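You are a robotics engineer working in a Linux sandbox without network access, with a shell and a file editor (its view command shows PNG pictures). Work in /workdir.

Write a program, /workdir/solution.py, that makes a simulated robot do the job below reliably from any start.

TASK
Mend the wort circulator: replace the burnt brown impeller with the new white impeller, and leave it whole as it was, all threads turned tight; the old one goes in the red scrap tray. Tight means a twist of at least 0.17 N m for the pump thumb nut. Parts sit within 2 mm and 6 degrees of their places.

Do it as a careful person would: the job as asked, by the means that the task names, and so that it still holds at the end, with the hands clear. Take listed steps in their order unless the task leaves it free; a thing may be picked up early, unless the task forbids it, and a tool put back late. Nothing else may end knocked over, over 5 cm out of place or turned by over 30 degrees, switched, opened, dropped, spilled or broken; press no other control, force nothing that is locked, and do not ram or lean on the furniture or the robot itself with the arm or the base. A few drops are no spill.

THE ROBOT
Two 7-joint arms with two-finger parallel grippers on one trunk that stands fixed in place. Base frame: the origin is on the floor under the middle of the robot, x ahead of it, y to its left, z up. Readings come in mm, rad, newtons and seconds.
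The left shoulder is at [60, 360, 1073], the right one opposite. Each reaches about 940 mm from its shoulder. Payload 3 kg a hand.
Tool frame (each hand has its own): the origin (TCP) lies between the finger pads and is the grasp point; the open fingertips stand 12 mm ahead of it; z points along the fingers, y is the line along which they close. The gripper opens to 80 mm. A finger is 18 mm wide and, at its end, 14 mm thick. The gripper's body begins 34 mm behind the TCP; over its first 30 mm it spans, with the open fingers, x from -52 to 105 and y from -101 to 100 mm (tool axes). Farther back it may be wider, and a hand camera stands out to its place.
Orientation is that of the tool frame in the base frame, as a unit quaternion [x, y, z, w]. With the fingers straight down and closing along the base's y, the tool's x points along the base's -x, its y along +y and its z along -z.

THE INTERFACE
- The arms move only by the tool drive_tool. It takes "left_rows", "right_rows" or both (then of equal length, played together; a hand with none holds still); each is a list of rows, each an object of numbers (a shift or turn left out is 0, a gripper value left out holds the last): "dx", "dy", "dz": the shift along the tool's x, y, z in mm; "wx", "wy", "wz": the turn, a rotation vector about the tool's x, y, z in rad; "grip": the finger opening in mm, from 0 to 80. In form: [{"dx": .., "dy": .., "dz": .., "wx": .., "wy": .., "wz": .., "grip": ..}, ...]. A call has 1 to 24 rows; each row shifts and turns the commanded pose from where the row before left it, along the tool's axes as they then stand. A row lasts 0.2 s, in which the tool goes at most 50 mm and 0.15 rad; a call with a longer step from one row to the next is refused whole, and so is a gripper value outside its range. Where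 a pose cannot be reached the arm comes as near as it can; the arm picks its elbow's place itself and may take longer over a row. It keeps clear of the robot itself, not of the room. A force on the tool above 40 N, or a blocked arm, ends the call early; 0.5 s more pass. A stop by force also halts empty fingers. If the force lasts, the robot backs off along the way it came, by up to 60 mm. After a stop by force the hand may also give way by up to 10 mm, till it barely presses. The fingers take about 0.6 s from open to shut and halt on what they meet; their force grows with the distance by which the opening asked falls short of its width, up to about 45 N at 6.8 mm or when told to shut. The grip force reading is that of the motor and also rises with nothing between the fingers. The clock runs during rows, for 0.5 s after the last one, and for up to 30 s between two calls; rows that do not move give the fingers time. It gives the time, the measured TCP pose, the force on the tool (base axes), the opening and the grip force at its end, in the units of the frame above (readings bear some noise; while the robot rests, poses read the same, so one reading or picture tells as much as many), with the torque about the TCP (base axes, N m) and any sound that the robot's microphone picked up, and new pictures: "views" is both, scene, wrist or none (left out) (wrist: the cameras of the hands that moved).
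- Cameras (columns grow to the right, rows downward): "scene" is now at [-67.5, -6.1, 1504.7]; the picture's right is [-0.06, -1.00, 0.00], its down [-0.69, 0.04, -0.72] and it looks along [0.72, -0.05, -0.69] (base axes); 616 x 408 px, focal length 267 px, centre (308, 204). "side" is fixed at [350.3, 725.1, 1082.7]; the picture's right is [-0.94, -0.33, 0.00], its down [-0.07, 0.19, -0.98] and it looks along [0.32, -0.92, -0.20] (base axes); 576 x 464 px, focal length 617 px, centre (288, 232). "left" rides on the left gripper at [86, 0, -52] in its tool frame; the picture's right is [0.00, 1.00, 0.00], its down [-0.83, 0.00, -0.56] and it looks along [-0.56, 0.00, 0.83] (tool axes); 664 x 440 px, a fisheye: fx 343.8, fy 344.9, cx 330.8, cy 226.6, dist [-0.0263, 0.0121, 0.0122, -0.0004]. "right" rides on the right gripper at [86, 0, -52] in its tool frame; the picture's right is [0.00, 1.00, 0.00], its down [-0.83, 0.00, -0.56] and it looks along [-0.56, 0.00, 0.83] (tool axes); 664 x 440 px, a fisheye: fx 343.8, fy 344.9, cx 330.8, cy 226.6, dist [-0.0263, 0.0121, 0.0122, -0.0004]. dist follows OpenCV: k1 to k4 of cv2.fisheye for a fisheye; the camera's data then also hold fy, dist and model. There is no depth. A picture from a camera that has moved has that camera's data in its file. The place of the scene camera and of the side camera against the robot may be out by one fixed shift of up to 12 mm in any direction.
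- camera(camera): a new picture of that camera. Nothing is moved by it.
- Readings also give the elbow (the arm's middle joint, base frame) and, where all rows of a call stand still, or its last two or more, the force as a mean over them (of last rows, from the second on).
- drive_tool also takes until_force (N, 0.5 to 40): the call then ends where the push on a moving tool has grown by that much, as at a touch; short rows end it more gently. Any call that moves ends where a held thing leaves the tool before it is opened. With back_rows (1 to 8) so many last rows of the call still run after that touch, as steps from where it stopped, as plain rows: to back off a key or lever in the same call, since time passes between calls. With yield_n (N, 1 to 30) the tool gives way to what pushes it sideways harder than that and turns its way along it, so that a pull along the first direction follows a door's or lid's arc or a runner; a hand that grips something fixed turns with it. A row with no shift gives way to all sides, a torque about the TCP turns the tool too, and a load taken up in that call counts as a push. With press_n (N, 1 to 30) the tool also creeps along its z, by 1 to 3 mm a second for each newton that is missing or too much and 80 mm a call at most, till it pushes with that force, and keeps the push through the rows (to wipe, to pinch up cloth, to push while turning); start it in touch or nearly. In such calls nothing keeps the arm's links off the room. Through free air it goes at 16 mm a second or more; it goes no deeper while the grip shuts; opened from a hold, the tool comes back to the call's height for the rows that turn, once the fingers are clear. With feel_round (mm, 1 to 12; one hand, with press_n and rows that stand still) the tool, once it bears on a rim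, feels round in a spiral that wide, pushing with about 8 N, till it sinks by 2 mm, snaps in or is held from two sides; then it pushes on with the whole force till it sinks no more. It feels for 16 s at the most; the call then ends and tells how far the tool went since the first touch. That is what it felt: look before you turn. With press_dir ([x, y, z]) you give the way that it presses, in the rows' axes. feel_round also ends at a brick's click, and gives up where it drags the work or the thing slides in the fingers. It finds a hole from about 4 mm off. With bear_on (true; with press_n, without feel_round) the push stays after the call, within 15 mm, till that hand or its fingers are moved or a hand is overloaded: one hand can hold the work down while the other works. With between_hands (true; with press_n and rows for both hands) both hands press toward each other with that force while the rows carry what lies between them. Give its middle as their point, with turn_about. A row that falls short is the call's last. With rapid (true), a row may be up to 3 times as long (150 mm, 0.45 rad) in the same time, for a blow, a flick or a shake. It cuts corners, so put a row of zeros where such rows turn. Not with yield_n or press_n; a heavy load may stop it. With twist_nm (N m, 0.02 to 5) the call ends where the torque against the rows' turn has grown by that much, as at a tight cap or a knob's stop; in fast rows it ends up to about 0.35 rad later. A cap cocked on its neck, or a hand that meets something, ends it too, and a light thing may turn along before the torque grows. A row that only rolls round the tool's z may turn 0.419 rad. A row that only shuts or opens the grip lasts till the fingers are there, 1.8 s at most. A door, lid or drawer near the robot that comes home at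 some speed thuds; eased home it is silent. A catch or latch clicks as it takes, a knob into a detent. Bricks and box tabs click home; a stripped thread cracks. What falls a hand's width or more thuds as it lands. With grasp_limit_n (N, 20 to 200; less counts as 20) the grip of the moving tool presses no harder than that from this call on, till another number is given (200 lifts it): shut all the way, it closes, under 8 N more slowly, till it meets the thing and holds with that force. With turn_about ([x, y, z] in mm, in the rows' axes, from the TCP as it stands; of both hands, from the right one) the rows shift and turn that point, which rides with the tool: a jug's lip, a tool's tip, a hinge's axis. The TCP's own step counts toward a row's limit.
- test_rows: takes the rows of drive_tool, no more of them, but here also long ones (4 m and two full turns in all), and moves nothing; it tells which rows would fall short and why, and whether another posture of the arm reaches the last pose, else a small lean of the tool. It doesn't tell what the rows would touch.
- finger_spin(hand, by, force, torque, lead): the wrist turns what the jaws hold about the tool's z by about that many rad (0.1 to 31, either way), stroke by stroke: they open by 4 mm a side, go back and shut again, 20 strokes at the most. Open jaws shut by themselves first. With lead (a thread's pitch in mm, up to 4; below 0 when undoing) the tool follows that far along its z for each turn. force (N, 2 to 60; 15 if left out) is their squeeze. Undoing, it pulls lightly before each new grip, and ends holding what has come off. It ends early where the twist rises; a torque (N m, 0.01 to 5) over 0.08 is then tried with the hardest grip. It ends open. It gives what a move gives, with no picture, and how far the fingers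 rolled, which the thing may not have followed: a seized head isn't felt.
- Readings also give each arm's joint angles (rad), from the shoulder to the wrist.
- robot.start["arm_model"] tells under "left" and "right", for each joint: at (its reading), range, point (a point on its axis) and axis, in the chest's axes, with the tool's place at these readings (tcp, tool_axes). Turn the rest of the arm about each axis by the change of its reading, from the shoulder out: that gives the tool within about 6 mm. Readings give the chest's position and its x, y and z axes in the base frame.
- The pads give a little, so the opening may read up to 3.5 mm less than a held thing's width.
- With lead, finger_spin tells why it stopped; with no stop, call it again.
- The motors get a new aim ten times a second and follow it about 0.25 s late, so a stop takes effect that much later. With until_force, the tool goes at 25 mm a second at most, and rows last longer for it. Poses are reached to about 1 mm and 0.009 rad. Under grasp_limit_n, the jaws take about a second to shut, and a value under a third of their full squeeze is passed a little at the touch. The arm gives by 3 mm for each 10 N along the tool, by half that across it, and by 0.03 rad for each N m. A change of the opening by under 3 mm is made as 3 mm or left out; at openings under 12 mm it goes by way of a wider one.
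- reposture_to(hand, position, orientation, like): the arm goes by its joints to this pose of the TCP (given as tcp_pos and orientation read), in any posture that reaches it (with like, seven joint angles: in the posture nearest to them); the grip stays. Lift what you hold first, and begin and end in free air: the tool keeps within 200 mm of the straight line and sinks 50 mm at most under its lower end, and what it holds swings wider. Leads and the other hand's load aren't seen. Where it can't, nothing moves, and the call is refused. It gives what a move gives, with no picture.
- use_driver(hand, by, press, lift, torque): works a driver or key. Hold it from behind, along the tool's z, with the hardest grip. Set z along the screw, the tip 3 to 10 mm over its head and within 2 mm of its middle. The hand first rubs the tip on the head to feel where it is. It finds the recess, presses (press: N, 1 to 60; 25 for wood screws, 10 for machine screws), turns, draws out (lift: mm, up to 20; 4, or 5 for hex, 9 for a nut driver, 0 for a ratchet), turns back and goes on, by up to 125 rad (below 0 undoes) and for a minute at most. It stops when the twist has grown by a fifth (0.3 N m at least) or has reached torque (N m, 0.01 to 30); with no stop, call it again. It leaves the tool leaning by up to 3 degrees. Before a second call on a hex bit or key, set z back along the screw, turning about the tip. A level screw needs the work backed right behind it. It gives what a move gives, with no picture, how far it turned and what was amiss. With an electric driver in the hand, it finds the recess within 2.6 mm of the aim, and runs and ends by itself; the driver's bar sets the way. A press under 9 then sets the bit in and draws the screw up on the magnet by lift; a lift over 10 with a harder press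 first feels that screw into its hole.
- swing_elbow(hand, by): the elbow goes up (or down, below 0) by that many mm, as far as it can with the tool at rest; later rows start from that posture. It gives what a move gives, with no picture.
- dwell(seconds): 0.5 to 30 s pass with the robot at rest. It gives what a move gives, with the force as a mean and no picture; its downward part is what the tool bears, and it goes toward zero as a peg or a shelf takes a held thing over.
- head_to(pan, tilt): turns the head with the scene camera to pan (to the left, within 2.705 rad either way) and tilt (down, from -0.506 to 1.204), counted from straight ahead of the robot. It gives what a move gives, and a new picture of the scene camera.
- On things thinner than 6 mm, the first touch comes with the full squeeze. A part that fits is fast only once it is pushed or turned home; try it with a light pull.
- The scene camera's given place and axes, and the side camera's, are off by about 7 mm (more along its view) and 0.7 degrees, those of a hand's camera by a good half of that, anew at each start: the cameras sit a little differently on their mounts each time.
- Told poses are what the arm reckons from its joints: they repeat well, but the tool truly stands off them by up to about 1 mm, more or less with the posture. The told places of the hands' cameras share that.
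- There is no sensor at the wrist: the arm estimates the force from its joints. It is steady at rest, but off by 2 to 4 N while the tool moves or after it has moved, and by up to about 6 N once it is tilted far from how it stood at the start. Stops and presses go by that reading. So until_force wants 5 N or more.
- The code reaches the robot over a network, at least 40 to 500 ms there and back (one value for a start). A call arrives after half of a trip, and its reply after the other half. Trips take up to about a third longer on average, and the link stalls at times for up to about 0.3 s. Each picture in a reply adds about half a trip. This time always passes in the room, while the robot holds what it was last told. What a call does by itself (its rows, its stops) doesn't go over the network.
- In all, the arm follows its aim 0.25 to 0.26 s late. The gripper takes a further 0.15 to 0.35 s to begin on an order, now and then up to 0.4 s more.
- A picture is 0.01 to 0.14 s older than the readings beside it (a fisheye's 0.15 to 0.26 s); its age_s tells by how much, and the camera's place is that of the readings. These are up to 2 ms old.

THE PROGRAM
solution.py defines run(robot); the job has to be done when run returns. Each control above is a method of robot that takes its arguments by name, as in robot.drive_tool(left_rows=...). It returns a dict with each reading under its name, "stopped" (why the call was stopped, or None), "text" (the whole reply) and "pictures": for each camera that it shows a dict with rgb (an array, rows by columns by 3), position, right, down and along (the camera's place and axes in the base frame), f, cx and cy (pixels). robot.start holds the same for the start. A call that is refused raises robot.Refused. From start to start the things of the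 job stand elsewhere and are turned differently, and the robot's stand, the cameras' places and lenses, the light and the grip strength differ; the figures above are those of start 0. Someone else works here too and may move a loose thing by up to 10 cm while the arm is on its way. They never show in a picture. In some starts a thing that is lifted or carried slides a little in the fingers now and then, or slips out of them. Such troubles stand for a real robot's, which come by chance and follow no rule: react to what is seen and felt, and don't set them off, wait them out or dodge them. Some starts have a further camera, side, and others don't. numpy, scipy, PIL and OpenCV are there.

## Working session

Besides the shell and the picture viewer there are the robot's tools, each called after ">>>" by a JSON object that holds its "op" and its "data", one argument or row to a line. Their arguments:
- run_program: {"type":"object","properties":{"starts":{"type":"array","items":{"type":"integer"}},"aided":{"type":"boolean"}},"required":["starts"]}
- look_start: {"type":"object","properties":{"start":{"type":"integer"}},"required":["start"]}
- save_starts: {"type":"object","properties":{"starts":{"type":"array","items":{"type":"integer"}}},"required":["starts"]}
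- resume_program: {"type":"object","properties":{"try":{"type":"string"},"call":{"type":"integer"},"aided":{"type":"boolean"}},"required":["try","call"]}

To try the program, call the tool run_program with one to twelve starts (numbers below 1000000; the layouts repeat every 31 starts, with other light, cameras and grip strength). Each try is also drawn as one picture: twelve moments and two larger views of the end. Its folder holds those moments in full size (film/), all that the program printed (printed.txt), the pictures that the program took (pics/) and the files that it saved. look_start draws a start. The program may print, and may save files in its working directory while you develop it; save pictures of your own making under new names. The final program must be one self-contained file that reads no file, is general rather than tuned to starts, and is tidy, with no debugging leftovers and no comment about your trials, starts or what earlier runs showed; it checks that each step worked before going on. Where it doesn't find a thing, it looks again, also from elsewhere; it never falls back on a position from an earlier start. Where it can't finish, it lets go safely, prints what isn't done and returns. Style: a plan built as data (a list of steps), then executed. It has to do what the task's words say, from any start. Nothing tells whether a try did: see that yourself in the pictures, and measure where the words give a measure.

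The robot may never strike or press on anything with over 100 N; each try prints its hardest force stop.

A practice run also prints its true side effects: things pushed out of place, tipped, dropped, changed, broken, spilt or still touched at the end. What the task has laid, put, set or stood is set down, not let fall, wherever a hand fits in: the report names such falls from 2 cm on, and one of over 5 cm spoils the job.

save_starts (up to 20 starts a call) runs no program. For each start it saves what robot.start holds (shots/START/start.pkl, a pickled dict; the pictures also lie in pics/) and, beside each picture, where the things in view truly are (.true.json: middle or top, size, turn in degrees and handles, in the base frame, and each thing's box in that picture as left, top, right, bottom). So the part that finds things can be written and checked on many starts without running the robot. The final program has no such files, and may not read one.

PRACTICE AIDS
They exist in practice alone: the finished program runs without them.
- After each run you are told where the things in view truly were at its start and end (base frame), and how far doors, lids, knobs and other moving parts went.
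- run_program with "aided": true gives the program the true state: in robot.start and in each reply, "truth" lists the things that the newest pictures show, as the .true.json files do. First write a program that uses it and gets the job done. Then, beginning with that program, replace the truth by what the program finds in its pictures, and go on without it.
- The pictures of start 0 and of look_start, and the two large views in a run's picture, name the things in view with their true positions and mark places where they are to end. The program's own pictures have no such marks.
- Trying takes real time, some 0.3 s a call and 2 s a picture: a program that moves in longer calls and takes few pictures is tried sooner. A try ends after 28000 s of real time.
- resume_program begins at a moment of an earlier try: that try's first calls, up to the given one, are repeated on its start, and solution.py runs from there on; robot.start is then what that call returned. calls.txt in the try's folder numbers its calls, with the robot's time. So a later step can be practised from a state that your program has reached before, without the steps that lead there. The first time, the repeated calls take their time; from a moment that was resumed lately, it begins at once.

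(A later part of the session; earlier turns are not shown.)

```bash
cd /workdir; cat src/30_vision.py
```

```text
# ---------------------------------------------------------------- pictures

class View:
    """One picture of a hand camera, with its edge maps and the hand's state when it was taken."""

    def __init__(self, picture, tool, opening, mount):
        self.tool, self.camera, self.fingers = tool, tool @ mount, hand_shape(round(opening))
        self.focus = np.array([picture['f'], picture['fy']], float)
        self.centre = np.array([picture['cx'], picture['cy']], float)
        self.bend = [*picture['dist'][::-1], 1]
        rgb = np.asarray(picture['rgb'], np.float32)
        self.size = np.array(rgb.shape[1::-1])
        smooth = cv2.GaussianBlur(rgb, (0, 0), 0.7)
        light = np.sqrt(cv2.GaussianBlur(rgb.mean(2), (0, 0), 4) + 10)[..., None]
        across, down = self.slopes = [cv2.Sobel(smooth, cv2.CV_32F, *order) / light for order in ((1, 0), (0, 1))]
        power = (across ** 2 + down ** 2).sum(2)
        self.grain = max(math.sqrt(np.percentile(power, 30)), 0.3)
        self.bearing = np.dstack([(across ** 2 - down ** 2).sum(2), 2 * (across * down).sum(2)])
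        self.bearing /= (power + (3 * self.grain) ** 2)[..., None]
        colour = cv2.GaussianBlur(rgb, (0, 0), 1.2) + 1
        ratios = colour[..., 1:] / colour[..., :1]
        greyish = (np.abs(np.log(ratios)) < 0.4).all(2) & (colour[..., 1] > 40)
        self.ratios = ratios / (np.median(ratios[greyish], axis=0) if greyish.any() else 1)
        self.maps = {}

    def tinted(self, tint):
        if tint not in self.maps:
            low, high = np.array(TINTS[tint]).T
            self.maps[tint] = ((self.ratios > low) & (self.ratios < high)).all(2).astype(np.float32)
        return self.maps[tint]

    def bearings(self, blur):
        """The directions of the edges as doubled angles, spread over so many pixels."""
        blur = round(2 * min(max(blur, 0.5), 6)) / 2
        if blur not in self.maps:
            self.maps[blur] = cv2.GaussianBlur(self.bearing, (0, 0), blur) * math.hypot(1, blur / 1.5)
        return self.maps[blur]

    def busy(self, points, radius):
        """The share of the picture round each point, out to this many mm, that is taken up by edges."""
        size = 2 * round(radius * self.focus[0] / np.linalg.norm(points.mean(0) - self.camera[:3, 3]) / 4) * 2 + 1
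        if ('busy', size) not in self.maps:
            edges = np.linalg.norm(self.bearings(1), axis=2) > 0.45
            self.maps['busy', size] = cv2.blur(edges.astype(np.float32), (size, size))
        return sample(self.maps['busy', size], self.pixels(points)[None])[0]

    def project(self, points):
        """Pixels of points given in the camera's axes."""
        aside = np.hypot(points[..., 0], points[..., 1]) + 1e-9
        angle = np.arctan2(aside, points[..., 2])
        reach = angle * np.polyval(self.bend, np.minimum(angle, 1.3) ** 2)
        return points[..., :2] * (reach / aside)[..., None] * self.focus + self.centre

    def pixels(self, points):
        return self.project(moved(inverse(self.camera), points))

    def rays(self, pixels):
        """Directions in the base frame along which these pixels look."""
        flat = (np.asarray(pixels, float) - self.centre) / self.focus
        angle = reach = np.hypot(flat[..., 0], flat[..., 1]) + 1e-9
        for _ in range(6):
            angle = reach / np.polyval(self.bend, np.minimum(angle, 1.3) ** 2)
        rays = np.concatenate([flat * (np.sin(angle) / reach)[..., None], np.cos(angle)[..., None]], -1)
        return rays @ self.camera[:3, :3].T

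    def inside(self, pixels, margin=6):
        within = ((pixels >= margin) & (pixels < self.size - margin)).all(-1)
        return within & (np.linalg.norm((pixels - self.centre) / self.focus, axis=-1) < 1.07)

    def shows(self, points, others=()):
        """Which of these points lie in the picture with neither the hand nor other things before them."""
        seen = self.inside(self.pixels(points))
        for shape, pose in [(self.fingers, self.tool), *others]:
            back = inverse(pose)
            seen &= ~shape.hides(moved(back, points), moved(back, self.camera[:3, 3]))
        return seen

    def outline(self, shape, pose, others=()):
        """The shape's visible edge points in its own axes, with their pixels and edge normals."""
        edges = shape.outline(moved(inverse(pose), self.camera[:3, 3]))
        edges = edges[self.shows(moved(pose, edges[:, :3]), others)]
        pixels = self.pixels(moved(pose, edges[:, :3]))
        along = self.pixels(moved(pose, edges[:, :3] + 0.1 * edges[:, 3:])) - pixels
        along /= np.linalg.norm(along, axis=1, keepdims=True) + 1e-9
        return edges[:, :3], pixels, along[:, ::-1] * (1, -1)

    def nearest_edges(self, pixels, normals, reach):
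        """How far along each normal the likeliest edge lies, and how clear it is (0 to 1)."""
        steps = np.arange(-2 * reach - 1, 2 * reach + 1.01, 0.5)
        tangents = normals[:, ::-1] * (1, -1)
        spots = pixels[:, None] + steps[None, :, None] * normals[:, None]
        slopes = [sum(sample(slope, spots + side * tangents[:, None]) for side in (-1.2, 0, 1.2)) / 3
                  for slope in self.slopes]
        across, along = (np.linalg.norm(slopes[0] * way[:, None, :1] + slopes[1] * way[:, None, 1:], axis=2)
                         for way in (normals, tangents))
        before, here, after = across[:, :-2], across[:, 1:-1], across[:, 2:]
        strength = np.maximum(here - 1.5 * along[:, 1:-1], 0) ** 2
        clear = strength / (strength + (2.5 * self.grain) ** 2) * ((here >= before) & (here > after))
        liking = clear * here ** 0.3 * np.exp(-0.5 * (steps[1:-1] / reach) ** 2)
        best = np.arange(len(pixels)), liking.argmax(1)
        curve = np.minimum(before[best] - 2 * here[best] + after[best], -1e-6)
        offset = steps[1:-1][best[1]] + 0.25 * np.clip((before[best] - after[best]) / curve, -1, 1)
        return offset, clear[best]

    def agreement(self, shape, pose, others=()):
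        """The share of the shape's outline that the picture shows, and how many points were tried."""
        _, pixels, normals = self.outline(shape, pose, others)
        if len(pixels) < 12:
            return 0.0, len(pixels)
        offset, clear = self.nearest_edges(pixels, normals, 1.0)
        return float(np.mean(clear * np.exp(-0.5 * offset ** 2))), len(pixels)


def sample(image, spots):
    return cv2.remap(image, spots.astype(np.float32), None, cv2.INTER_LINEAR, borderMode=cv2.BORDER_REPLICATE)


def fit(sights, arrange, spread, reaches=(4, 3, 2, 1.5, 1, 1), others=()):
    """Fits shapes' outlines to the edges in the pictures.

    sights lists (view, shape). arrange(values) gives, for each sight, the camera's pose and the
    shape's pose. The values start at 0 and are expected to lie within their spread.
    """
    spread = np.asarray(spread, float)
    values = np.zeros(len(spread))
    for reach in reaches:
        matches = []
        for (view, shape), (camera, pose) in zip(sights, arrange(values)):
            points, pixels, normals = view.outline(shape, view.camera @ inverse(camera) @ pose, others)
            offset, clear = view.nearest_edges(pixels, normals, reach) if len(points) else (np.zeros(0),) * 2
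            matches.append((view, points, normals, (pixels * normals).sum(1) + offset, clear))

        def misses(trial):
            return np.concatenate([
                (view.project(moved(inverse(camera) @ pose, points)) * normals).sum(1) - target
                for (view, points, normals, target, _), (camera, pose) in zip(matches, arrange(trial))])

        clear = np.concatenate([match[4] for match in matches])
        miss = misses(values)
        slope = np.column_stack([(misses(values + step) - miss) * 1e3 for step in np.diag(spread) / 1e3])
        change = np.zeros(len(spread))
        for _ in range(5):
            weight = clear / (1 + ((miss + slope @ change) / (0.6 * reach)) ** 2)
            weighed = slope.T * weight
            change = -np.linalg.solve(weighed @ slope + np.eye(len(spread)), weighed @ miss + values / spread)
        values = values + change * spread
    return values


def refine(views, shape, pose, axes, spread, others=(), reaches=(4, 3, 2, 1.5, 1, 1)):
    """The pose near the given one that fits best. spread: how far it may shift along and turn about the axes."""
    def nudged(values):
        return axes @ nudge(values) @ inverse(axes) @ pose

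    sights = [(view, shape) for view in views]
    return nudged(fit(sights, lambda values: [(view.camera, nudged(values)) for view in views],
                      spread, reaches, others))


def likeness(views, thing, pose, others):
    """How well the pictures bear out the thing at this pose, from 0 to 1."""
    shares, counts = np.array([view.agreement(thing.shape, pose, others) for view in views]).T
    core = moved(pose, thing.core)
    tints = np.concatenate([sample(view.tinted(thing.tint), view.pixels(core)[None])[0][view.shows(core, others)]
                            for view in views])
    if len(tints) < 4 or tints.mean() < 0.5:
        return 0.0
    return float(shares @ counts / (counts.sum() + 6))


TILE = 48.0
TILE_STEP = 3.0
TILE_SHIFTS = np.array([(x, y, 0) for x, y in itertools.product(np.arange(-22.5, 23, TILE_STEP), repeat=2)])


def sweep(views, thing, pose, shifts, others):
    """Slides the thing from the pose by these shifts. Gives the best score and the pose that has it."""
    core = moved(pose, thing.core)
    views = [view for view in views if view.shows(core).mean() > 0.3]
    tint = np.max([np.zeros(len(shifts))] + [
        sample(view.tinted(thing.tint), view.pixels(core + shifts[:, None])).mean(1) for view in views], axis=0)
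    shifts = shifts[tint > 0.45]
    if not len(shifts):
        return 0.0, pose
    total, weight = np.zeros(len(shifts)), 0.5
    for view in views:
        points, _, normals = view.outline(thing.shape, pose, others)
        if len(points) < 20:
            continue
        keep = slice(None, None, len(points) // 70 + 1)
        (across, down), points = normals[keep].T, moved(pose, points[keep])
        bearings = view.bearings(0.4 * TILE_STEP * view.focus[0] / gap(view.camera, pose))
        found = sample(bearings, view.pixels(points + shifts[:, None]))
        total += (found[..., 0] * (across ** 2 - down ** 2) + found[..., 1] * 2 * across * down).mean(1)
        weight += 1
    return total.max() / weight, shift(*shifts[total.argmax()]) @ pose


def settle_on(views, thing, pose, others, loose=False):
    """Fits the thing near the pose, resting as it does unless loose. Gives its likeness and its pose."""
    if loose:
        spread = 4, 4, 4, 0.08, 0.08, 0.1
    else:
        spread = (4, 4, 0.15, 0.002, 0.002, 0.1) if abs(pose[2, 2]) > 0.999 else (4, 4, 1, 0.03, 0.03, 0.15)
    pose = refine(views, thing.shape, pose, shift(*moved(pose, thing.middle)), spread, others)
    buried = any((shape.distance(moved(inverse(place) @ pose, thing.core)) < -1).mean() > 0.5
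                 for shape, place in others)
    return (0.0 if buried else likeness(views, thing, pose, others)), pose


def stands_out(views, points):
    """Which points have edges all about them, in each picture that shows them."""
    shown = np.array([view.shows(points) for view in views])
    busy = np.array([view.busy(points, 25) > 0.25 for view in views])
    return shown.any(0) & (busy | ~shown).all(0)


def search(views, thing, rests, tiles, others, loose=False):
    """Tries these ways of resting on each tile, a middle and its shifts. Gives likenesses with their poses."""
    if thing.tint == 'plain':
        tiles = [(middle, shifts[stands_out(views, middle + shifts + (0, 0, 25))]) for middle, shifts in tiles]
    swept = [sweep(views, thing, shift(*middle) @ rest, shifts, others)
             for middle, shifts in tiles if len(shifts) for rest in rests]
    swept.sort(key=lambda found: -found[0])
    return [settle_on(views, thing, pose, others, loose) for score, pose in swept[:12] if score > 0.08]


def bundle(views, shape, mount, pump, doubt):
    """The camera's place on the hand and the pump's pose that explain all these pictures together.

    doubt says by how many mm the pump's pose may be off.
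    """
    def corrected(values):
        return mount @ nudge(values[:6]), pump @ shift(*values[6:9]) @ turn(z=values[9])

    def arrange(values):
        new_mount, new_pump = corrected(values)
        return [(view.tool @ new_mount, new_pump) for view in views]

    spread = 5, 5, 7, 0.01, 0.01, 0.01, doubt, doubt, doubt, doubt / 300
    return corrected(fit([(view, shape) for view in views], arrange, spread, (14, 10, 7, 5, 3, 2, 1.5, 1, 1)))


def pump_in(view):
    """Finds the whole pump by its pair of brass nuts. Gives the agreement and the pump's pose."""
    _, _, stats, middles = cv2.connectedComponentsWithStats(view.tinted('yellow').astype(np.uint8))
    blobs = [(ray / -ray[2], area) for ray, area in zip(view.rays(middles[1:]), stats[1:, cv2.CC_STAT_AREA])
             if area > 40 and ray[2] < -0.3]
    best = 0.0, None
    for (a, area_a), (b, area_b) in itertools.combinations(blobs, 2):
        depth = 2 * STUD_Y / (np.linalg.norm(a - b) + 1e-9)
        sizes = [area / (math.pi * (12 * view.focus[0] / (depth * np.linalg.norm(ray))) ** 2)
                 for ray, area in ((a, area_a), (b, area_b))]
        if not (100 < depth < 550 and 0.25 < min(sizes) and 0.6 < max(sizes) < 1.8):
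            continue
        middle = view.camera[:3, 3] + depth * (a + b) / 2 - (0, 0, NUT_SEAT + 11)
        ahead = np.array([(a - b)[1], (b - a)[0]])
        ahead *= np.sign(ahead @ middle[:2])
        pose = shift(*middle) @ turn(z=math.atan2(ahead[1], ahead[0]))
        pose = refine([view], WHOLE_PUMP, pose, pose @ shift(z=NUT_SEAT), (10, 10, 15, 0.01, 0.01, 0.1),
                      reaches=(8, 6, 4, 3, 2, 2, 1.5, 1, 1))
        share, count = view.agreement(WHOLE_PUMP, pose)
        if count > 500 and share > best[0]:
            best = share, shift(*pose[:3, 3]) @ turn(z=yaw_of(pose))
    return best


class Table:
    """A map of the table round the pump: its front edge, and where things stand that have no model."""

    CELL = 4.0
    XS, YS = np.arange(-280, 320, CELL), np.arange(-500, 440, CELL)

    def __init__(self, pump, views, known):
        self.pump, self.back, self.z = pump, inverse(pump), pump[2, 3]
        xs, ys = np.meshgrid(self.XS, self.YS, indexing='ij')
        cells = moved(pump, np.dstack([xs, ys, 0 * xs]))
        flat = cells.reshape(-1, 3)
        covered = np.min([shape.distance(moved(inverse(pose), flat + (0, 0, 15))) for shape, pose in known], axis=0)
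        seeds = (covered > 22) & (covered < 30)
        top = covered < 22
        for view in views:
            top |= self.bare_in(view, flat, seeds, known)
        top = cv2.morphologyEx(top.reshape(xs.shape).astype(np.uint8), cv2.MORPH_CLOSE, np.ones((5, 5))) > 0
        fronts = top.argmax(0)
        before = xs < self.XS[np.convolve(np.bincount(fronts[fronts > 0], minlength=3), (1, 1, 1), 'same').argmax()]
        _, patches = cv2.connectedComponents((~top & ~np.roll(before, 2, axis=0)).astype(np.uint8))
        clutter = (patches > 0) & (np.bincount(patches.ravel())[patches] > 40) & ~before
        self.to_edge = self.distances(~before)
        self.to_clutter = self.distances(~clutter) - self.distances(clutter)
        self.spots = cells[::5, ::5][((self.to_edge > 35) & (self.to_clutter > 25) & (xs < 40))[::5, ::5]]

    @staticmethod
    def bare_in(view, cells, seeds, known):
        """Which cells the picture shows as one plain surface with the ground round the known things."""
        edges = np.linalg.norm(view.bearings(1), axis=2) > 0.45
        plain = (~edges & (view.tinted('plain') > 0)).astype(np.uint8)
        _, regions = cv2.connectedComponents(cv2.morphologyEx(plain, cv2.MORPH_OPEN, np.ones((7, 7))), connectivity=4)
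        seen = view.shows(cells, known)
        columns, rows = np.clip(view.pixels(cells).round().astype(int), 0, view.size - 1).T
        region = np.where(seen, regions[rows, columns], 0)
        votes = np.bincount(region[seeds], minlength=regions.max() + 1)
        votes[0] = 0
        return (votes > max(20, 0.15 * votes.max()))[region]

    def distances(self, mask):
        return self.CELL * cv2.distanceTransform(mask.astype(np.uint8), cv2.DIST_L2, 5)

    def look_up(self, chart, points):
        index = np.rint((moved(self.back, points)[..., :2] - (self.XS[0], self.YS[0])) / self.CELL).astype(int)
        index = np.clip(index, 0, np.array(chart.shape) - 1)
        return chart[index[..., 0], index[..., 1]]

    def clearance(self, points):
        """Room between points and the clutter, which is taken to rise steeply from its border."""
        away = self.look_up(self.to_clutter, points)
        return np.maximum(away, 0.45 * (points[..., 2] - self.z - np.minimum(35 - 2 * away, 250)))
```

```bash
cd /workdir; cat src/40_arm.py
```

```text
# ---------------------------------------------------------------- the arms

ROW_KEYS = 'dx', 'dy', 'dz', 'wx', 'wy', 'wz'
ROWS_PER_CALL = 24
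TOUCH = 7.0
FINGER_ROOM = 16.0


def pointing_down(yaw, lean=0.0, roll=0.0):
    """The turn of a tool with its fingers down. A positive lean raises its camera."""
    return turn(z=yaw) @ turn(y=math.pi + lean) @ turn(x=roll)


def raised(pose, by):
    return shift(z=by) @ pose


def rows_along(poses):
    return [dict(zip(ROW_KEYS, map(float, (*(inverse(a) @ b)[:3, 3], *rotation_between(a, b)))))
            for a, b in zip(poses, poses[1:])]


class Arm:
    """One arm with its hand camera. aim is the pose last commanded, load the thing in its fingers."""

    def __init__(self, robot, readings, side):
        self.robot, self.readings, self.side = robot, readings, side
        self.outward = 1 if side == 'left' else -1
        self.shoulder = np.array(readings['chest position']) + (60, 360 * self.outward, 0)
        self.rest = shift(*self.shoulder + (320, 40 * self.outward, 57)) @ pointing_down(0)
        self.aim = self.pose()
        picture = readings['pictures'][side]
        camera = shift(*picture['position'])
        camera[:3, :3] = np.column_stack([picture['right'], picture['down'], picture['along']])
        self.mount = inverse(self.aim) @ camera
        self.calibrated = False
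        self.load, self.hold, self.width = None, None, 0.0

    def reading(self, name):
        return self.readings[f'{self.side}_{name}']

    def pose(self):
        pose = shift(*self.reading('tcp_pos'))
        pose[:3, :3] = Rotation.from_quat(self.reading('orientation')).as_matrix()
        return pose

    def view(self, picture):
        return View(picture, self.pose(), self.reading('opening'), self.mount)

    def look(self):
        self.drive([{}])
        return self.view(self.robot.camera(camera=self.side)['pictures'][self.side])

    def azimuth(self, poses):
        return np.arctan2(poses[..., 1, 3] - self.shoulder[1], poses[..., 0, 3] - self.shoulder[0])

    def wrist_turn(self, poses):
        """How far the tool is turned from facing away from the shoulder."""
        return wrapped(np.arctan2(-poses[..., 0, 1], poses[..., 1, 1]) - self.azimuth(poses))

    def spare_reach(self, poses):
        wrist = poses[..., :3, 3] - 207 * poses[..., :3, 2] - self.shoulder
        return 719 - np.hypot(np.hypot(wrist[..., 0], wrist[..., 1]) - 88, wrist[..., 2])

    def strain(self, poses):
        """A cost for how awkward these tool poses are, endless where they are out of reach."""
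        spare, twist = self.spare_reach(poses), np.abs(self.wrist_turn(poses))
        lean = np.arccos(np.clip(-poses[..., 2, 2], -1, 1))
        cost = np.maximum(15 - spare, 0) + 8 * twist + 40 * np.maximum(twist - 1.5, 0) + 60 * lean
        return np.where((spare > 0) & (twist < 2.1) & (lean < 1.1), cost, np.inf)

    def can_reach(self, pose):
        if self.spare_reach(pose) > 15 and abs(self.wrist_turn(pose)) < 1.6 and pose[2, 2] < -0.98:
            return True
        rows = rows_along(self.way(self.aim, pose, 120, 0.4))
        return 'every row is in reach' in self.robot.test_rows(**{f'{self.side}_rows': rows})['text']

    def within_reach(self, pose):
        """The pose, drawn toward the shoulder as far as need be."""
        azimuth = self.azimuth(pose)
        while self.spare_reach(pose) < 10:
            pose = shift(-10 * math.cos(azimuth), -10 * math.sin(azimuth)) @ pose
        return pose

    def way(self, start, end, step, angle=0.13):
        """Poses along a straight line, on which the wrist turns the way that its joint allows."""
        ends = []
        for pose in (start, end):
            yaw = self.azimuth(pose) + self.wrist_turn(pose)
            ends.append(np.array([*pose[:3, 3], yaw, *rotation_between(pointing_down(yaw), pose)]))
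        change = ends[1] - ends[0]
        count = math.ceil(max(1, gap(start, end) / step, (abs(change[3]) + np.linalg.norm(change[4:])) / angle))
        return [shift(*at[:3]) @ pointing_down(at[3]) @ turn(*at[4:]) for at in np.linspace(*ends, count + 1)]

    def drive(self, rows, **options):
        """Plays the rows and tells why they were stopped, if they were. A lost load is a Mishap."""
        for first in range(0, len(rows), ROWS_PER_CALL):
            part = rows[first:first + ROWS_PER_CALL]
            reply = self.robot.drive_tool(**{f'{self.side}_rows': part}, **options)
            self.readings.update(reply)
            for row in part:
                self.aim = self.aim @ nudge([row.get(key, 0.0) for key in ROW_KEYS])
            if reply['stopped'] or 'press_n' in options or gap(self.aim, self.pose()) > 2:
                self.aim = self.pose()
            if self.load:
                self.follow_load()
            if reply['stopped']:
                return reply['stopped']
        return None

    def follow_load(self):
        thing = self.load
        thing.pose = self.pose() @ self.hold
        if self.reading('opening') < self.width - 5:
            self.load, thing.dropped = None, True
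            raise Mishap(f'the {thing.name} slipped out of the fingers')

    def move(self, *targets):
        """Goes through free air."""
        poses = [self.aim]
        for target in targets:
            if gap(poses[-1], target) > 0.05 or np.linalg.norm(rotation_between(poses[-1], target)) > 0.001:
                poses += self.way(poses[-1], target, 40)[1:]
        stopped = self.drive(rows_along(poses))
        if stopped:
            raise Mishap(f'the {self.side} arm was stopped: {stopped}')

    def feel_upward(self, by, step, force=TOUCH):
        """Goes straight up or down until it meets something, and tells whether it did."""
        return bool(self.drive(rows_along(self.way(self.aim, raised(self.aim, by), step)), until_force=force))

    def steady_at(self, target):
        """Works off what is left to the target. A small bob carries each correction past the dead band."""
        for _ in range(3):
            pose = self.pose()
            error = np.array([*(target - pose)[:3, 3], *target[:3, :3] @ rotation_between(pose, target)])
            if np.linalg.norm(error * (1, 1, 0.4, 60, 60, 60)) < 1:
                return
            aim = about(self.aim[:3, 3], nudge(0.7 * error)) @ self.aim
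            self.move(raised(aim, 2.5), aim)

    def open_to(self, opening):
        self.load = None
        if abs(self.reading('opening') - opening) > 2:
            self.drive([{'grip': float(opening)}])

    def grasp(self, thing, grip, width):
        """Shuts the fingers on the thing, which centres it between them."""
        self.drive([{'grip': 0.0}, {}])
        opening = self.reading('opening')
        if not -4 < opening - width < 2.5:
            self.open_to(width + FINGER_ROOM)
            raise Mishap(f'the fingers shut to {opening:.0f} mm instead of on the {thing.name}')
        hold = inverse(self.pose()) @ thing.pose
        self.hold = shift(y=-(hold @ grip)[1, 3]) @ hold
        self.load, self.width, thing.dropped = thing, width, False
```

```bash
cd /workdir; cat src/50_scene.py
```

```text
# ---------------------------------------------------------------- what stands where

SURE = 0.45


class Scene:
    """What is believed about the pump, the table and the loose things."""

    def __init__(self):
        self.things = all_things()
        self.pump = self.table = None

    def solids(self, *apart_from):
        return [(PUMP, self.pump)] + [(thing.shape, thing.pose) for thing in self.things.values()
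                                      if thing.pose is not None and thing not in apart_from]

    def set_pump(self, pose):
        """Places the pump as it is first found: whole, with the old impeller inside."""
        self.pump = pose
        for name in ('right nut', 'left nut', 'head', 'old impeller'):
            self.things[name].pose = pose @ self.things[name].seat

    def over_pump(self, pose):
        return flat_gap(pose, self.pump) < 75 and pose[2, 3] > self.pump[2, 3] + 30

    @staticmethod
    def distance(points, solids):
        return np.min([shape.distance(moved(inverse(pose), points)) for shape, pose in solids], axis=0)

    def room(self, shape, pose, solids):
        """The least distance from a shape to these solids."""
        theirs = np.vstack([moved(place, other.points) for other, place in solids])
        return min(self.distance(moved(pose, shape.points), solids).min(), self.distance(theirs, [(shape, pose)]).min())

    def height(self, shape, pose):
        return moved(pose, shape.points)[:, 2].min() - self.pump[2, 3]

    def clutter_room(self, shape, pose):
        return self.table.clearance(moved(pose, shape.points)).min() if self.table else math.inf

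    def crowding(self, tool, width, thing):
        """A cost for how near the open hand comes to anything but the thing, endless if it would touch."""
        hand, solids = hand_shape(round(width + FINGER_ROOM), whole=True), self.solids(thing)
        height = self.height(hand, tool)
        if height < 1.2:
            return math.inf
        room, clutter = self.room(hand, tool, solids), self.clutter_room(hand, tool)
        if room < 2 or clutter < -12 or any(self.room(hand, raised(tool, by), solids) < 2 for by in (15, 30, 50)):
            return math.inf
        return 4 * max(2.5 - height, 0) + 3 * max(12 - room, 0) + 3 * max(15 - clutter, 0)

    def passable(self, arm, poses, floor):
        """Whether the hand and its load keep clear at all these poses, and above a floor."""
        solids = self.solids(arm.load)
        riders = [(hand_shape(round(arm.reading('opening')), whole=True), np.eye(4))]
        riders += [(arm.load.shape, arm.hold)] if arm.load else []
        return all(self.height(shape, pose @ hold) > floor and self.room(shape, pose @ hold, solids) > 6
                   and self.clutter_room(shape, pose @ hold) > 8 for pose in poses for shape, hold in riders)

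    def route(self, arm, target):
        """The lowest way up, across and down to the target that keeps clear."""
        start = arm.aim
        floor = 62 if flat_gap(start, target) > 25 else 0
        for z in np.arange(min(start[2, 3], target[2, 3]), max(self.pump[2, 3] + 340, target[2, 3] + 1), 12):
            up, across = (raised(pose, max(z - pose[2, 3], 0)) for pose in (start, target))
            if self.passable(arm, arm.way(up, across, 10, 0.08), floor):
                break
        return up, across, target

    def confirm(self, thing, views):
        """Fits the thing where it is believed to be, in the posture that suits best. Tells whether it is there."""
        others = self.solids(thing)
        score, pose = settle_on(views, thing, thing.pose, others)
        rivals = []
        if thing.seat is not None:
            rivals.append(settle_on(views, thing, pose, others, loose=True))
            if thing.dropped or not self.over_pump(thing.pose):
                rivals += self.candidates(thing, views, thing.place(), 0, thing.tilts)
        return self.accept(thing, [(score, pose)] + [(rival - 0.05, pose) for rival, pose in rivals])

    def accept(self, thing, fits):
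        """Takes the best of these fits for the thing's pose, if it is good enough, and tells whether it was."""
        good = [(score, pose) for score, pose in fits if score > SURE and self.could_rest(thing, pose)]
        if good:
            thing.pose = max(good, key=lambda fit: fit[0])[1]
        return bool(good)

    def tiles(self, thing, near, radius, level):
        """Search tiles round a point, with the spots in each where the thing could rest at this level."""
        steps, others = TILE * np.arange(-math.ceil(radius / TILE), math.ceil(radius / TILE) + 1), self.solids(thing)
        for x, y in itertools.product(steps, steps):
            middle = np.array([near[0] + x, near[1] + y, self.pump[2, 3] + level])
            spots = middle + TILE_SHIFTS
            below, above = (self.distance(spots + (0, 0, z), others) for z in (0, thing.middle[2]))
            if level:
                free = below < thing.shape.high[0]
            else:
                mapped_as_clutter = 100 if thing.pose is None else 0
                free = self.table.look_up(self.table.to_clutter, spots) > -8 - mapped_as_clutter
                free &= self.table.look_up(self.table.to_edge, spots) > 0
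            if math.hypot(x, y) < radius + TILE / 2 and (free & (above > 2)).any():
                yield middle, TILE_SHIFTS[free & (above > 2)]

    def could_rest(self, thing, pose):
        """Whether the thing would lie on something at this pose, and neither in nor on its like."""
        points = moved(pose, thing.shape.points)
        gaps = [(self.distance(points, [solid]).min(), solid[0] is thing.shape) for solid in self.solids(thing)]
        height = self.height(thing.shape, pose)
        sunk = height < -2.5 or any(away < (-2 if alike else -5) for away, alike in gaps)
        borne = height < 5 or any(away < 5 for away, alike in gaps if not alike)
        return self.near_seat(thing, pose) or (borne and not sunk)

    def near_seat(self, thing, pose):
        if thing.seat is None:
            return False
        x, y, z = (inverse(self.pump @ thing.seat) @ pose)[:3, 3]
        return math.hypot(x, y) < 4 and -3 < z < thing.entry + 3

    def candidates(self, thing, views, near, radius, tilts):
        """Fits of the thing round a point: on the table, and if it was dropped also on the pump."""
        others = self.solids(thing)
        fits = []
        for levels in [(0,)] + [(DECK, DECK + 9, DECK + 19)] * thing.dropped:
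            tiles = [tile for level in levels for tile in self.tiles(thing, near, radius, level)]
            for tilt in tilts:
                found = search(views, thing, thing.rests(tilt), tiles, others, loose=any(levels))
                fits += [(score - 0.04 * any(levels), pose) for score, pose in found]
        if thing.dropped:
            fits += [settle_on(views, thing, raised(self.pump @ thing.seat, z), others, loose=True)
                     for z in range(0, thing.entry + 3, 4)]
        return fits

    def seek(self, thing, views, near, radius):
        """Searches round a point for the thing, first upright unless it was dropped. Tells whether it was found."""
        rounds = [thing.tilts] if thing.dropped else [thing.tilts[:1], thing.tilts[1:]]
        return any(self.accept(thing, self.candidates(thing, views, near, radius, tilts)) for tilts in rounds)

    def review(self, view, *apart_from):
        """Follows things on the table that the picture shows to have been moved."""
        for thing in self.things.values():
            if thing.pose is None or thing in apart_from or self.over_pump(thing.pose):
                continue
            others = self.solids(thing)
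            in_sight = view.shows(moved(thing.pose, thing.core), others).mean() > 0.6
            if in_sight and settle_on([view], thing, thing.pose, others)[0] < SURE - 0.15:
                self.accept(thing, self.candidates(thing, [view], thing.place(), 110, [thing.nearest_tilt()]))

    def pump_as_seen(self, view):
        """The pump's pose by this one picture, which shares the arm's small errors at this spot."""
        return refine([view], PUMP, self.pump, self.pump, (1, 1, 0.5, 0.001, 0.001, 0.003), self.solids()[1:],
                      reaches=(2, 1.5, 1, 1))

    def height_on_seat(self, thing, view):
        """How far above its seat the thing is seen to sit, or endless if it is not seen there."""
        seat, others = self.pump_as_seen(view) @ thing.seat, self.solids(thing)
        fits = [refine([view], thing.shape, raised(seat, z), seat, (0.15, 0.15, 2, 0.002, 0.002, 0.005), others,
                       reaches=(3, 2, 1.5, 1, 1)) for z in (0, 2, 4, 6)]
        score, pose = max(((likeness([view], thing, pose, others), pose) for pose in fits), key=lambda fit: fit[0])
        if score < SURE:
            return math.inf
        thing.pose = pose
        return pose[2, 3] - seat[2, 3]

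    def fit_load(self, arm, view):
        """Finds how the thing sits in the fingers, where it may have slid or turned."""
        thing, others = arm.load, self.solids(arm.load)
        slides = [np.eye(4)] + [shift(z=4), shift(z=8), *(turn(y=angle) for angle in (-0.4, -0.2, 0.2, 0.4))]
        slides += [turn(z=angle) for angle in (-0.4, -0.2, 0.2, 0.4) if thing.period]
        fits = []
        for slide in slides:
            pose = refine([view], thing.shape, view.tool @ slide @ arm.hold, view.tool,
                          (2, 0.7, 2, 0.01, 0.06, 0.1 if thing.period else 0.01), others, (6, 4, 3, 2, 1.5, 1, 1))
            fits.append((view.agreement(thing.shape, pose, others)[0] - 0.03 * bool(fits), pose))
        score, pose = max(fits, key=lambda fit: fit[0])
        if score > SURE - 0.15:
            thing.pose, arm.hold = pose, inverse(view.tool) @ pose


# ---------------------------------------------------------------- where things are to go

YAWS = np.radians(np.arange(0, 360, 15))


def postures(thing, tilts, yaw):
    """The ways in which the thing can rest on a plane with its y axis level."""
    return np.array([turn(z=yaw + more) @ thing.resting(sign * tilt)
                     for tilt in tilts for sign in ((1, -1) if tilt % 180 else (1,)) for more in YAWS])


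def combine(spots, spot_costs, rests, rest_costs=0.0):
    poses = np.array([shift(*spot) for spot in spots]).reshape(-1, 1, 4, 4) @ rests
    costs = np.asarray(spot_costs)[:, None] + rest_costs + np.zeros(len(rests))
    return poses.reshape(-1, 4, 4), costs.ravel()


class Goal:
    """Where a thing is to go. It offers poses for it, each with a cost, and tells whether a pose meets it.

    point: about where it is. lead: from how high the thing is let down to it. slack: how far above
    its pose the thing may come to rest. landmarks: the loose things by which it is found.
    """

    lead, slack, landmarks, tight_fit = 65.0, 3.0, (), False

    def __init__(self, scene, thing, arms):
        self.scene, self.thing, self.arms = scene, thing, arms


class OnPump(Goal):
    """In its own place on the pump. A nut counts as there once it sits on the start of its thread."""

    tight_fit = True

    def __init__(self, scene, thing, arms):
        super().__init__(scene, thing, arms)
        self.seat = scene.pump @ thing.seat
        self.point, self.lead = self.seat[:3, 3], thing.entry + 8
        self.slack = THREAD_LENGTH if thing.shape is NUT else 0.0

    def offers(self):
        yaws = [0.0] if self.thing.period else YAWS
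        return combine([self.point], [0.0], np.array([turn(z=yaw_of(self.seat) + yaw) for yaw in yaws]))

    def met(self, pose):
        turned = self.thing.period and abs(wrapped(yaw_of(pose) - yaw_of(self.seat))) > 0.07
        return (flat_gap(pose, self.seat) < 2 and -3 < pose[2, 3] - self.point[2] < self.slack + 1.8
                and tilt_of(pose) < 0.09 and not turned)


class InTray(Goal):
    """Set down on the floor of the tray, standing or lying as it comes."""

    def __init__(self, scene, thing, arms):
        super().__init__(scene, thing, arms)
        self.tray = scene.things['tray']
        self.point, self.landmarks = self.tray.place(), [self.tray]

    def offers(self):
        tilt = self.thing.nearest_tilt()
        reach = 0.5 if tilt else 1.0
        spots = np.array([(x * reach, y * reach, TRAY_FLOOR) for x in (-18, 0, 18) for y in (-28, -14, 0, 14, 28)])
        return combine(moved(self.tray.pose, spots), 0.7 * np.hypot(*spots[:, :2].T),
                       postures(self.thing, (tilt,), yaw_of(self.scene.pump)))

    def met(self, pose):
        x, y, _ = np.abs(moved(inverse(self.tray.pose) @ pose, self.thing.middle))
        low = self.scene.height(self.thing.shape, pose) < TRAY_FLOOR + 5
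        return x < 26 and y < 36 and low and not self.thing.dropped


class OnTable(Goal):
    """At a free spot on the table, from where an arm can take it on to a point, or else to its seat."""

    def __init__(self, scene, thing, arms, point=None, tilt=0):
        super().__init__(scene, thing, arms)
        self.point, self.tilt = moved(scene.pump, thing.seat[:3, 3]) if point is None else point, tilt
        self.radius = np.hypot(*moved(thing.resting(tilt), thing.shape.points)[:, :2].T).max()

    def margins(self, spots):
        """The room that the thing would have from other things, from the table's edge and from clutter."""
        table = self.scene.table
        room = np.min([self.scene.distance(spots + (0, 0, z), self.scene.solids(self.thing)) for z in (3, 33, 60)], 0)
        return np.array([room, table.look_up(table.to_edge, spots), table.look_up(table.to_clutter, spots)]) - self.radius

    def offers(self):
        spots = self.scene.table.spots
        onward = [arm for arm in self.arms if arm.spare_reach(shift(*self.point) @ pointing_down(0)) > -5]
        if onward:
            tools = np.array([shift(*spot) @ pointing_down(0) for spot in spots + (0, 0, 30)])
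            spots = spots[onward[0].spare_reach(tools) > 20]
        margins = self.margins(spots)
        costs = 0.25 * np.linalg.norm((spots - self.point)[:, :2], axis=1)
        costs += 0.6 * np.maximum([[65], [85], [75]] - margins, 0).sum(0)
        free = margins.min(0) > 12
        tilts = [self.tilt + more for more in ((0,) if self.thing.period else (0, -14, 14))]
        rests = postures(self.thing, tilts, yaw_of(self.scene.pump))
        off_balance = np.abs(np.degrees(np.arccos(rests[:, 2, 2])) - self.tilt)
        top_away = rests[:, :2, 2] @ self.scene.pump[:2, 0]
        poses, costs = combine(spots[free], costs[free], rests, 3 * off_balance + 25 * top_away * bool(self.tilt))
        return np.concatenate([poses, raised(poses, 5)]), np.concatenate([costs, costs + 80])

    def met(self, pose):
        spot = np.array([[*moved(pose, self.thing.middle)[:2], self.scene.pump[2, 3]]])
        return (abs(math.degrees(tilt_of(pose)) - self.tilt) < 16 and self.margins(spot).min() > 8
                and self.scene.height(self.thing.shape, pose) < 7)


# ---------------------------------------------------------------- choosing grips

def grips(thing):
    """Ways to hold the thing: a cost, the tool's pose in the thing's axes, the width, and the thing's
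    poses to which that applies. A round thing may be thought of as turned any way about its axis."""
    if abs(thing.pose[2, 2]) > 0.98:
        spins = YAWS
    else:
        spins = math.atan2(thing.pose[2, 1], thing.pose[2, 0]) + np.array([0, math.pi])
    found = []
    for rank, (hold, width) in enumerate(thing.holds):
        for pitch, offset in itertools.product(np.radians(np.arange(-180, 180, 6)), (0, -5, 5)):
            grip = hold @ shift(x=offset) @ pointing_down(0, pitch)
            cost = 12 * rank + 3 * abs(offset) + 10 * abs(pitch)
            if thing.period:
                found += [(cost, turn(z=spin) @ grip, width, thing.pose[None]) for spin in spins]
            else:
                found.append((cost, grip, width, np.array([thing.pose @ turn(z=spin) for spin in spins])))
    return sorted(found, key=lambda grip: grip[0])


def fits_hand(thing, grip, width):
    """Whether nothing but the pads touches the thing, with the fingers shut or open."""
    points = moved(inverse(grip), thing.shape.points)
    hands = (hand_shape(round(width + more), whole=True) for more in (3, FINGER_ROOM))
    return all(min(hand.distance(points).min(), thing.shape.distance(moved(grip, hand.points)).min()) > 0.4
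               for hand in hands)


def best_pose(scene, arm, thing, grip, width, poses, costs, limit=math.inf):
    """The cheapest of these poses of the thing at which the arm can hold it so, with its cost."""
    tools = poses @ grip
    costs = costs + arm.strain(tools) + 6 * (1 + tools[:, :2, 0] @ scene.pump[:2, 0])
    lowest = (tools[:, 2, :3] @ HAND_CORNERS.T).min(1) + tools[:, 2, 3] - scene.pump[2, 3]
    costs[lowest < 1.2] = np.inf
    best = None
    for index in np.argsort(costs)[:150]:
        if costs[index] >= limit:
            break
        cost = costs[index] + scene.crowding(tools[index], width, thing)
        if cost < limit and arm.can_reach(tools[index]):
            limit, best = cost, poses[index]
    return (math.inf if best is None else limit), best


def plan_pick(scene, arms, thing, goal):
    """The arm, the thing's pose, the grip and the width that serve best both here and at the goal.

    arms lists each arm with the cost of using it.
    """
    offers, best, limit = goal.offers(), None, math.inf
    for cost, grip, width, stances in grips(thing) if len(offers[1]) else ():
        least = cost + offers[1].min()
        for arm, extra in arms:
            if least + extra + arm.strain(stances @ grip).min() >= limit or not fits_hand(thing, grip, width):
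                continue
            here, stance = best_pose(scene, arm, thing, grip, width, stances, 0.0, limit - least - extra)
            if stance is not None:
                there, pose = best_pose(scene, arm, thing, grip, width, *offers, limit - cost - extra - here)
                if pose is not None:
                    limit, best = cost + extra + here + there, (arm, stance, grip, width)
    return best
```

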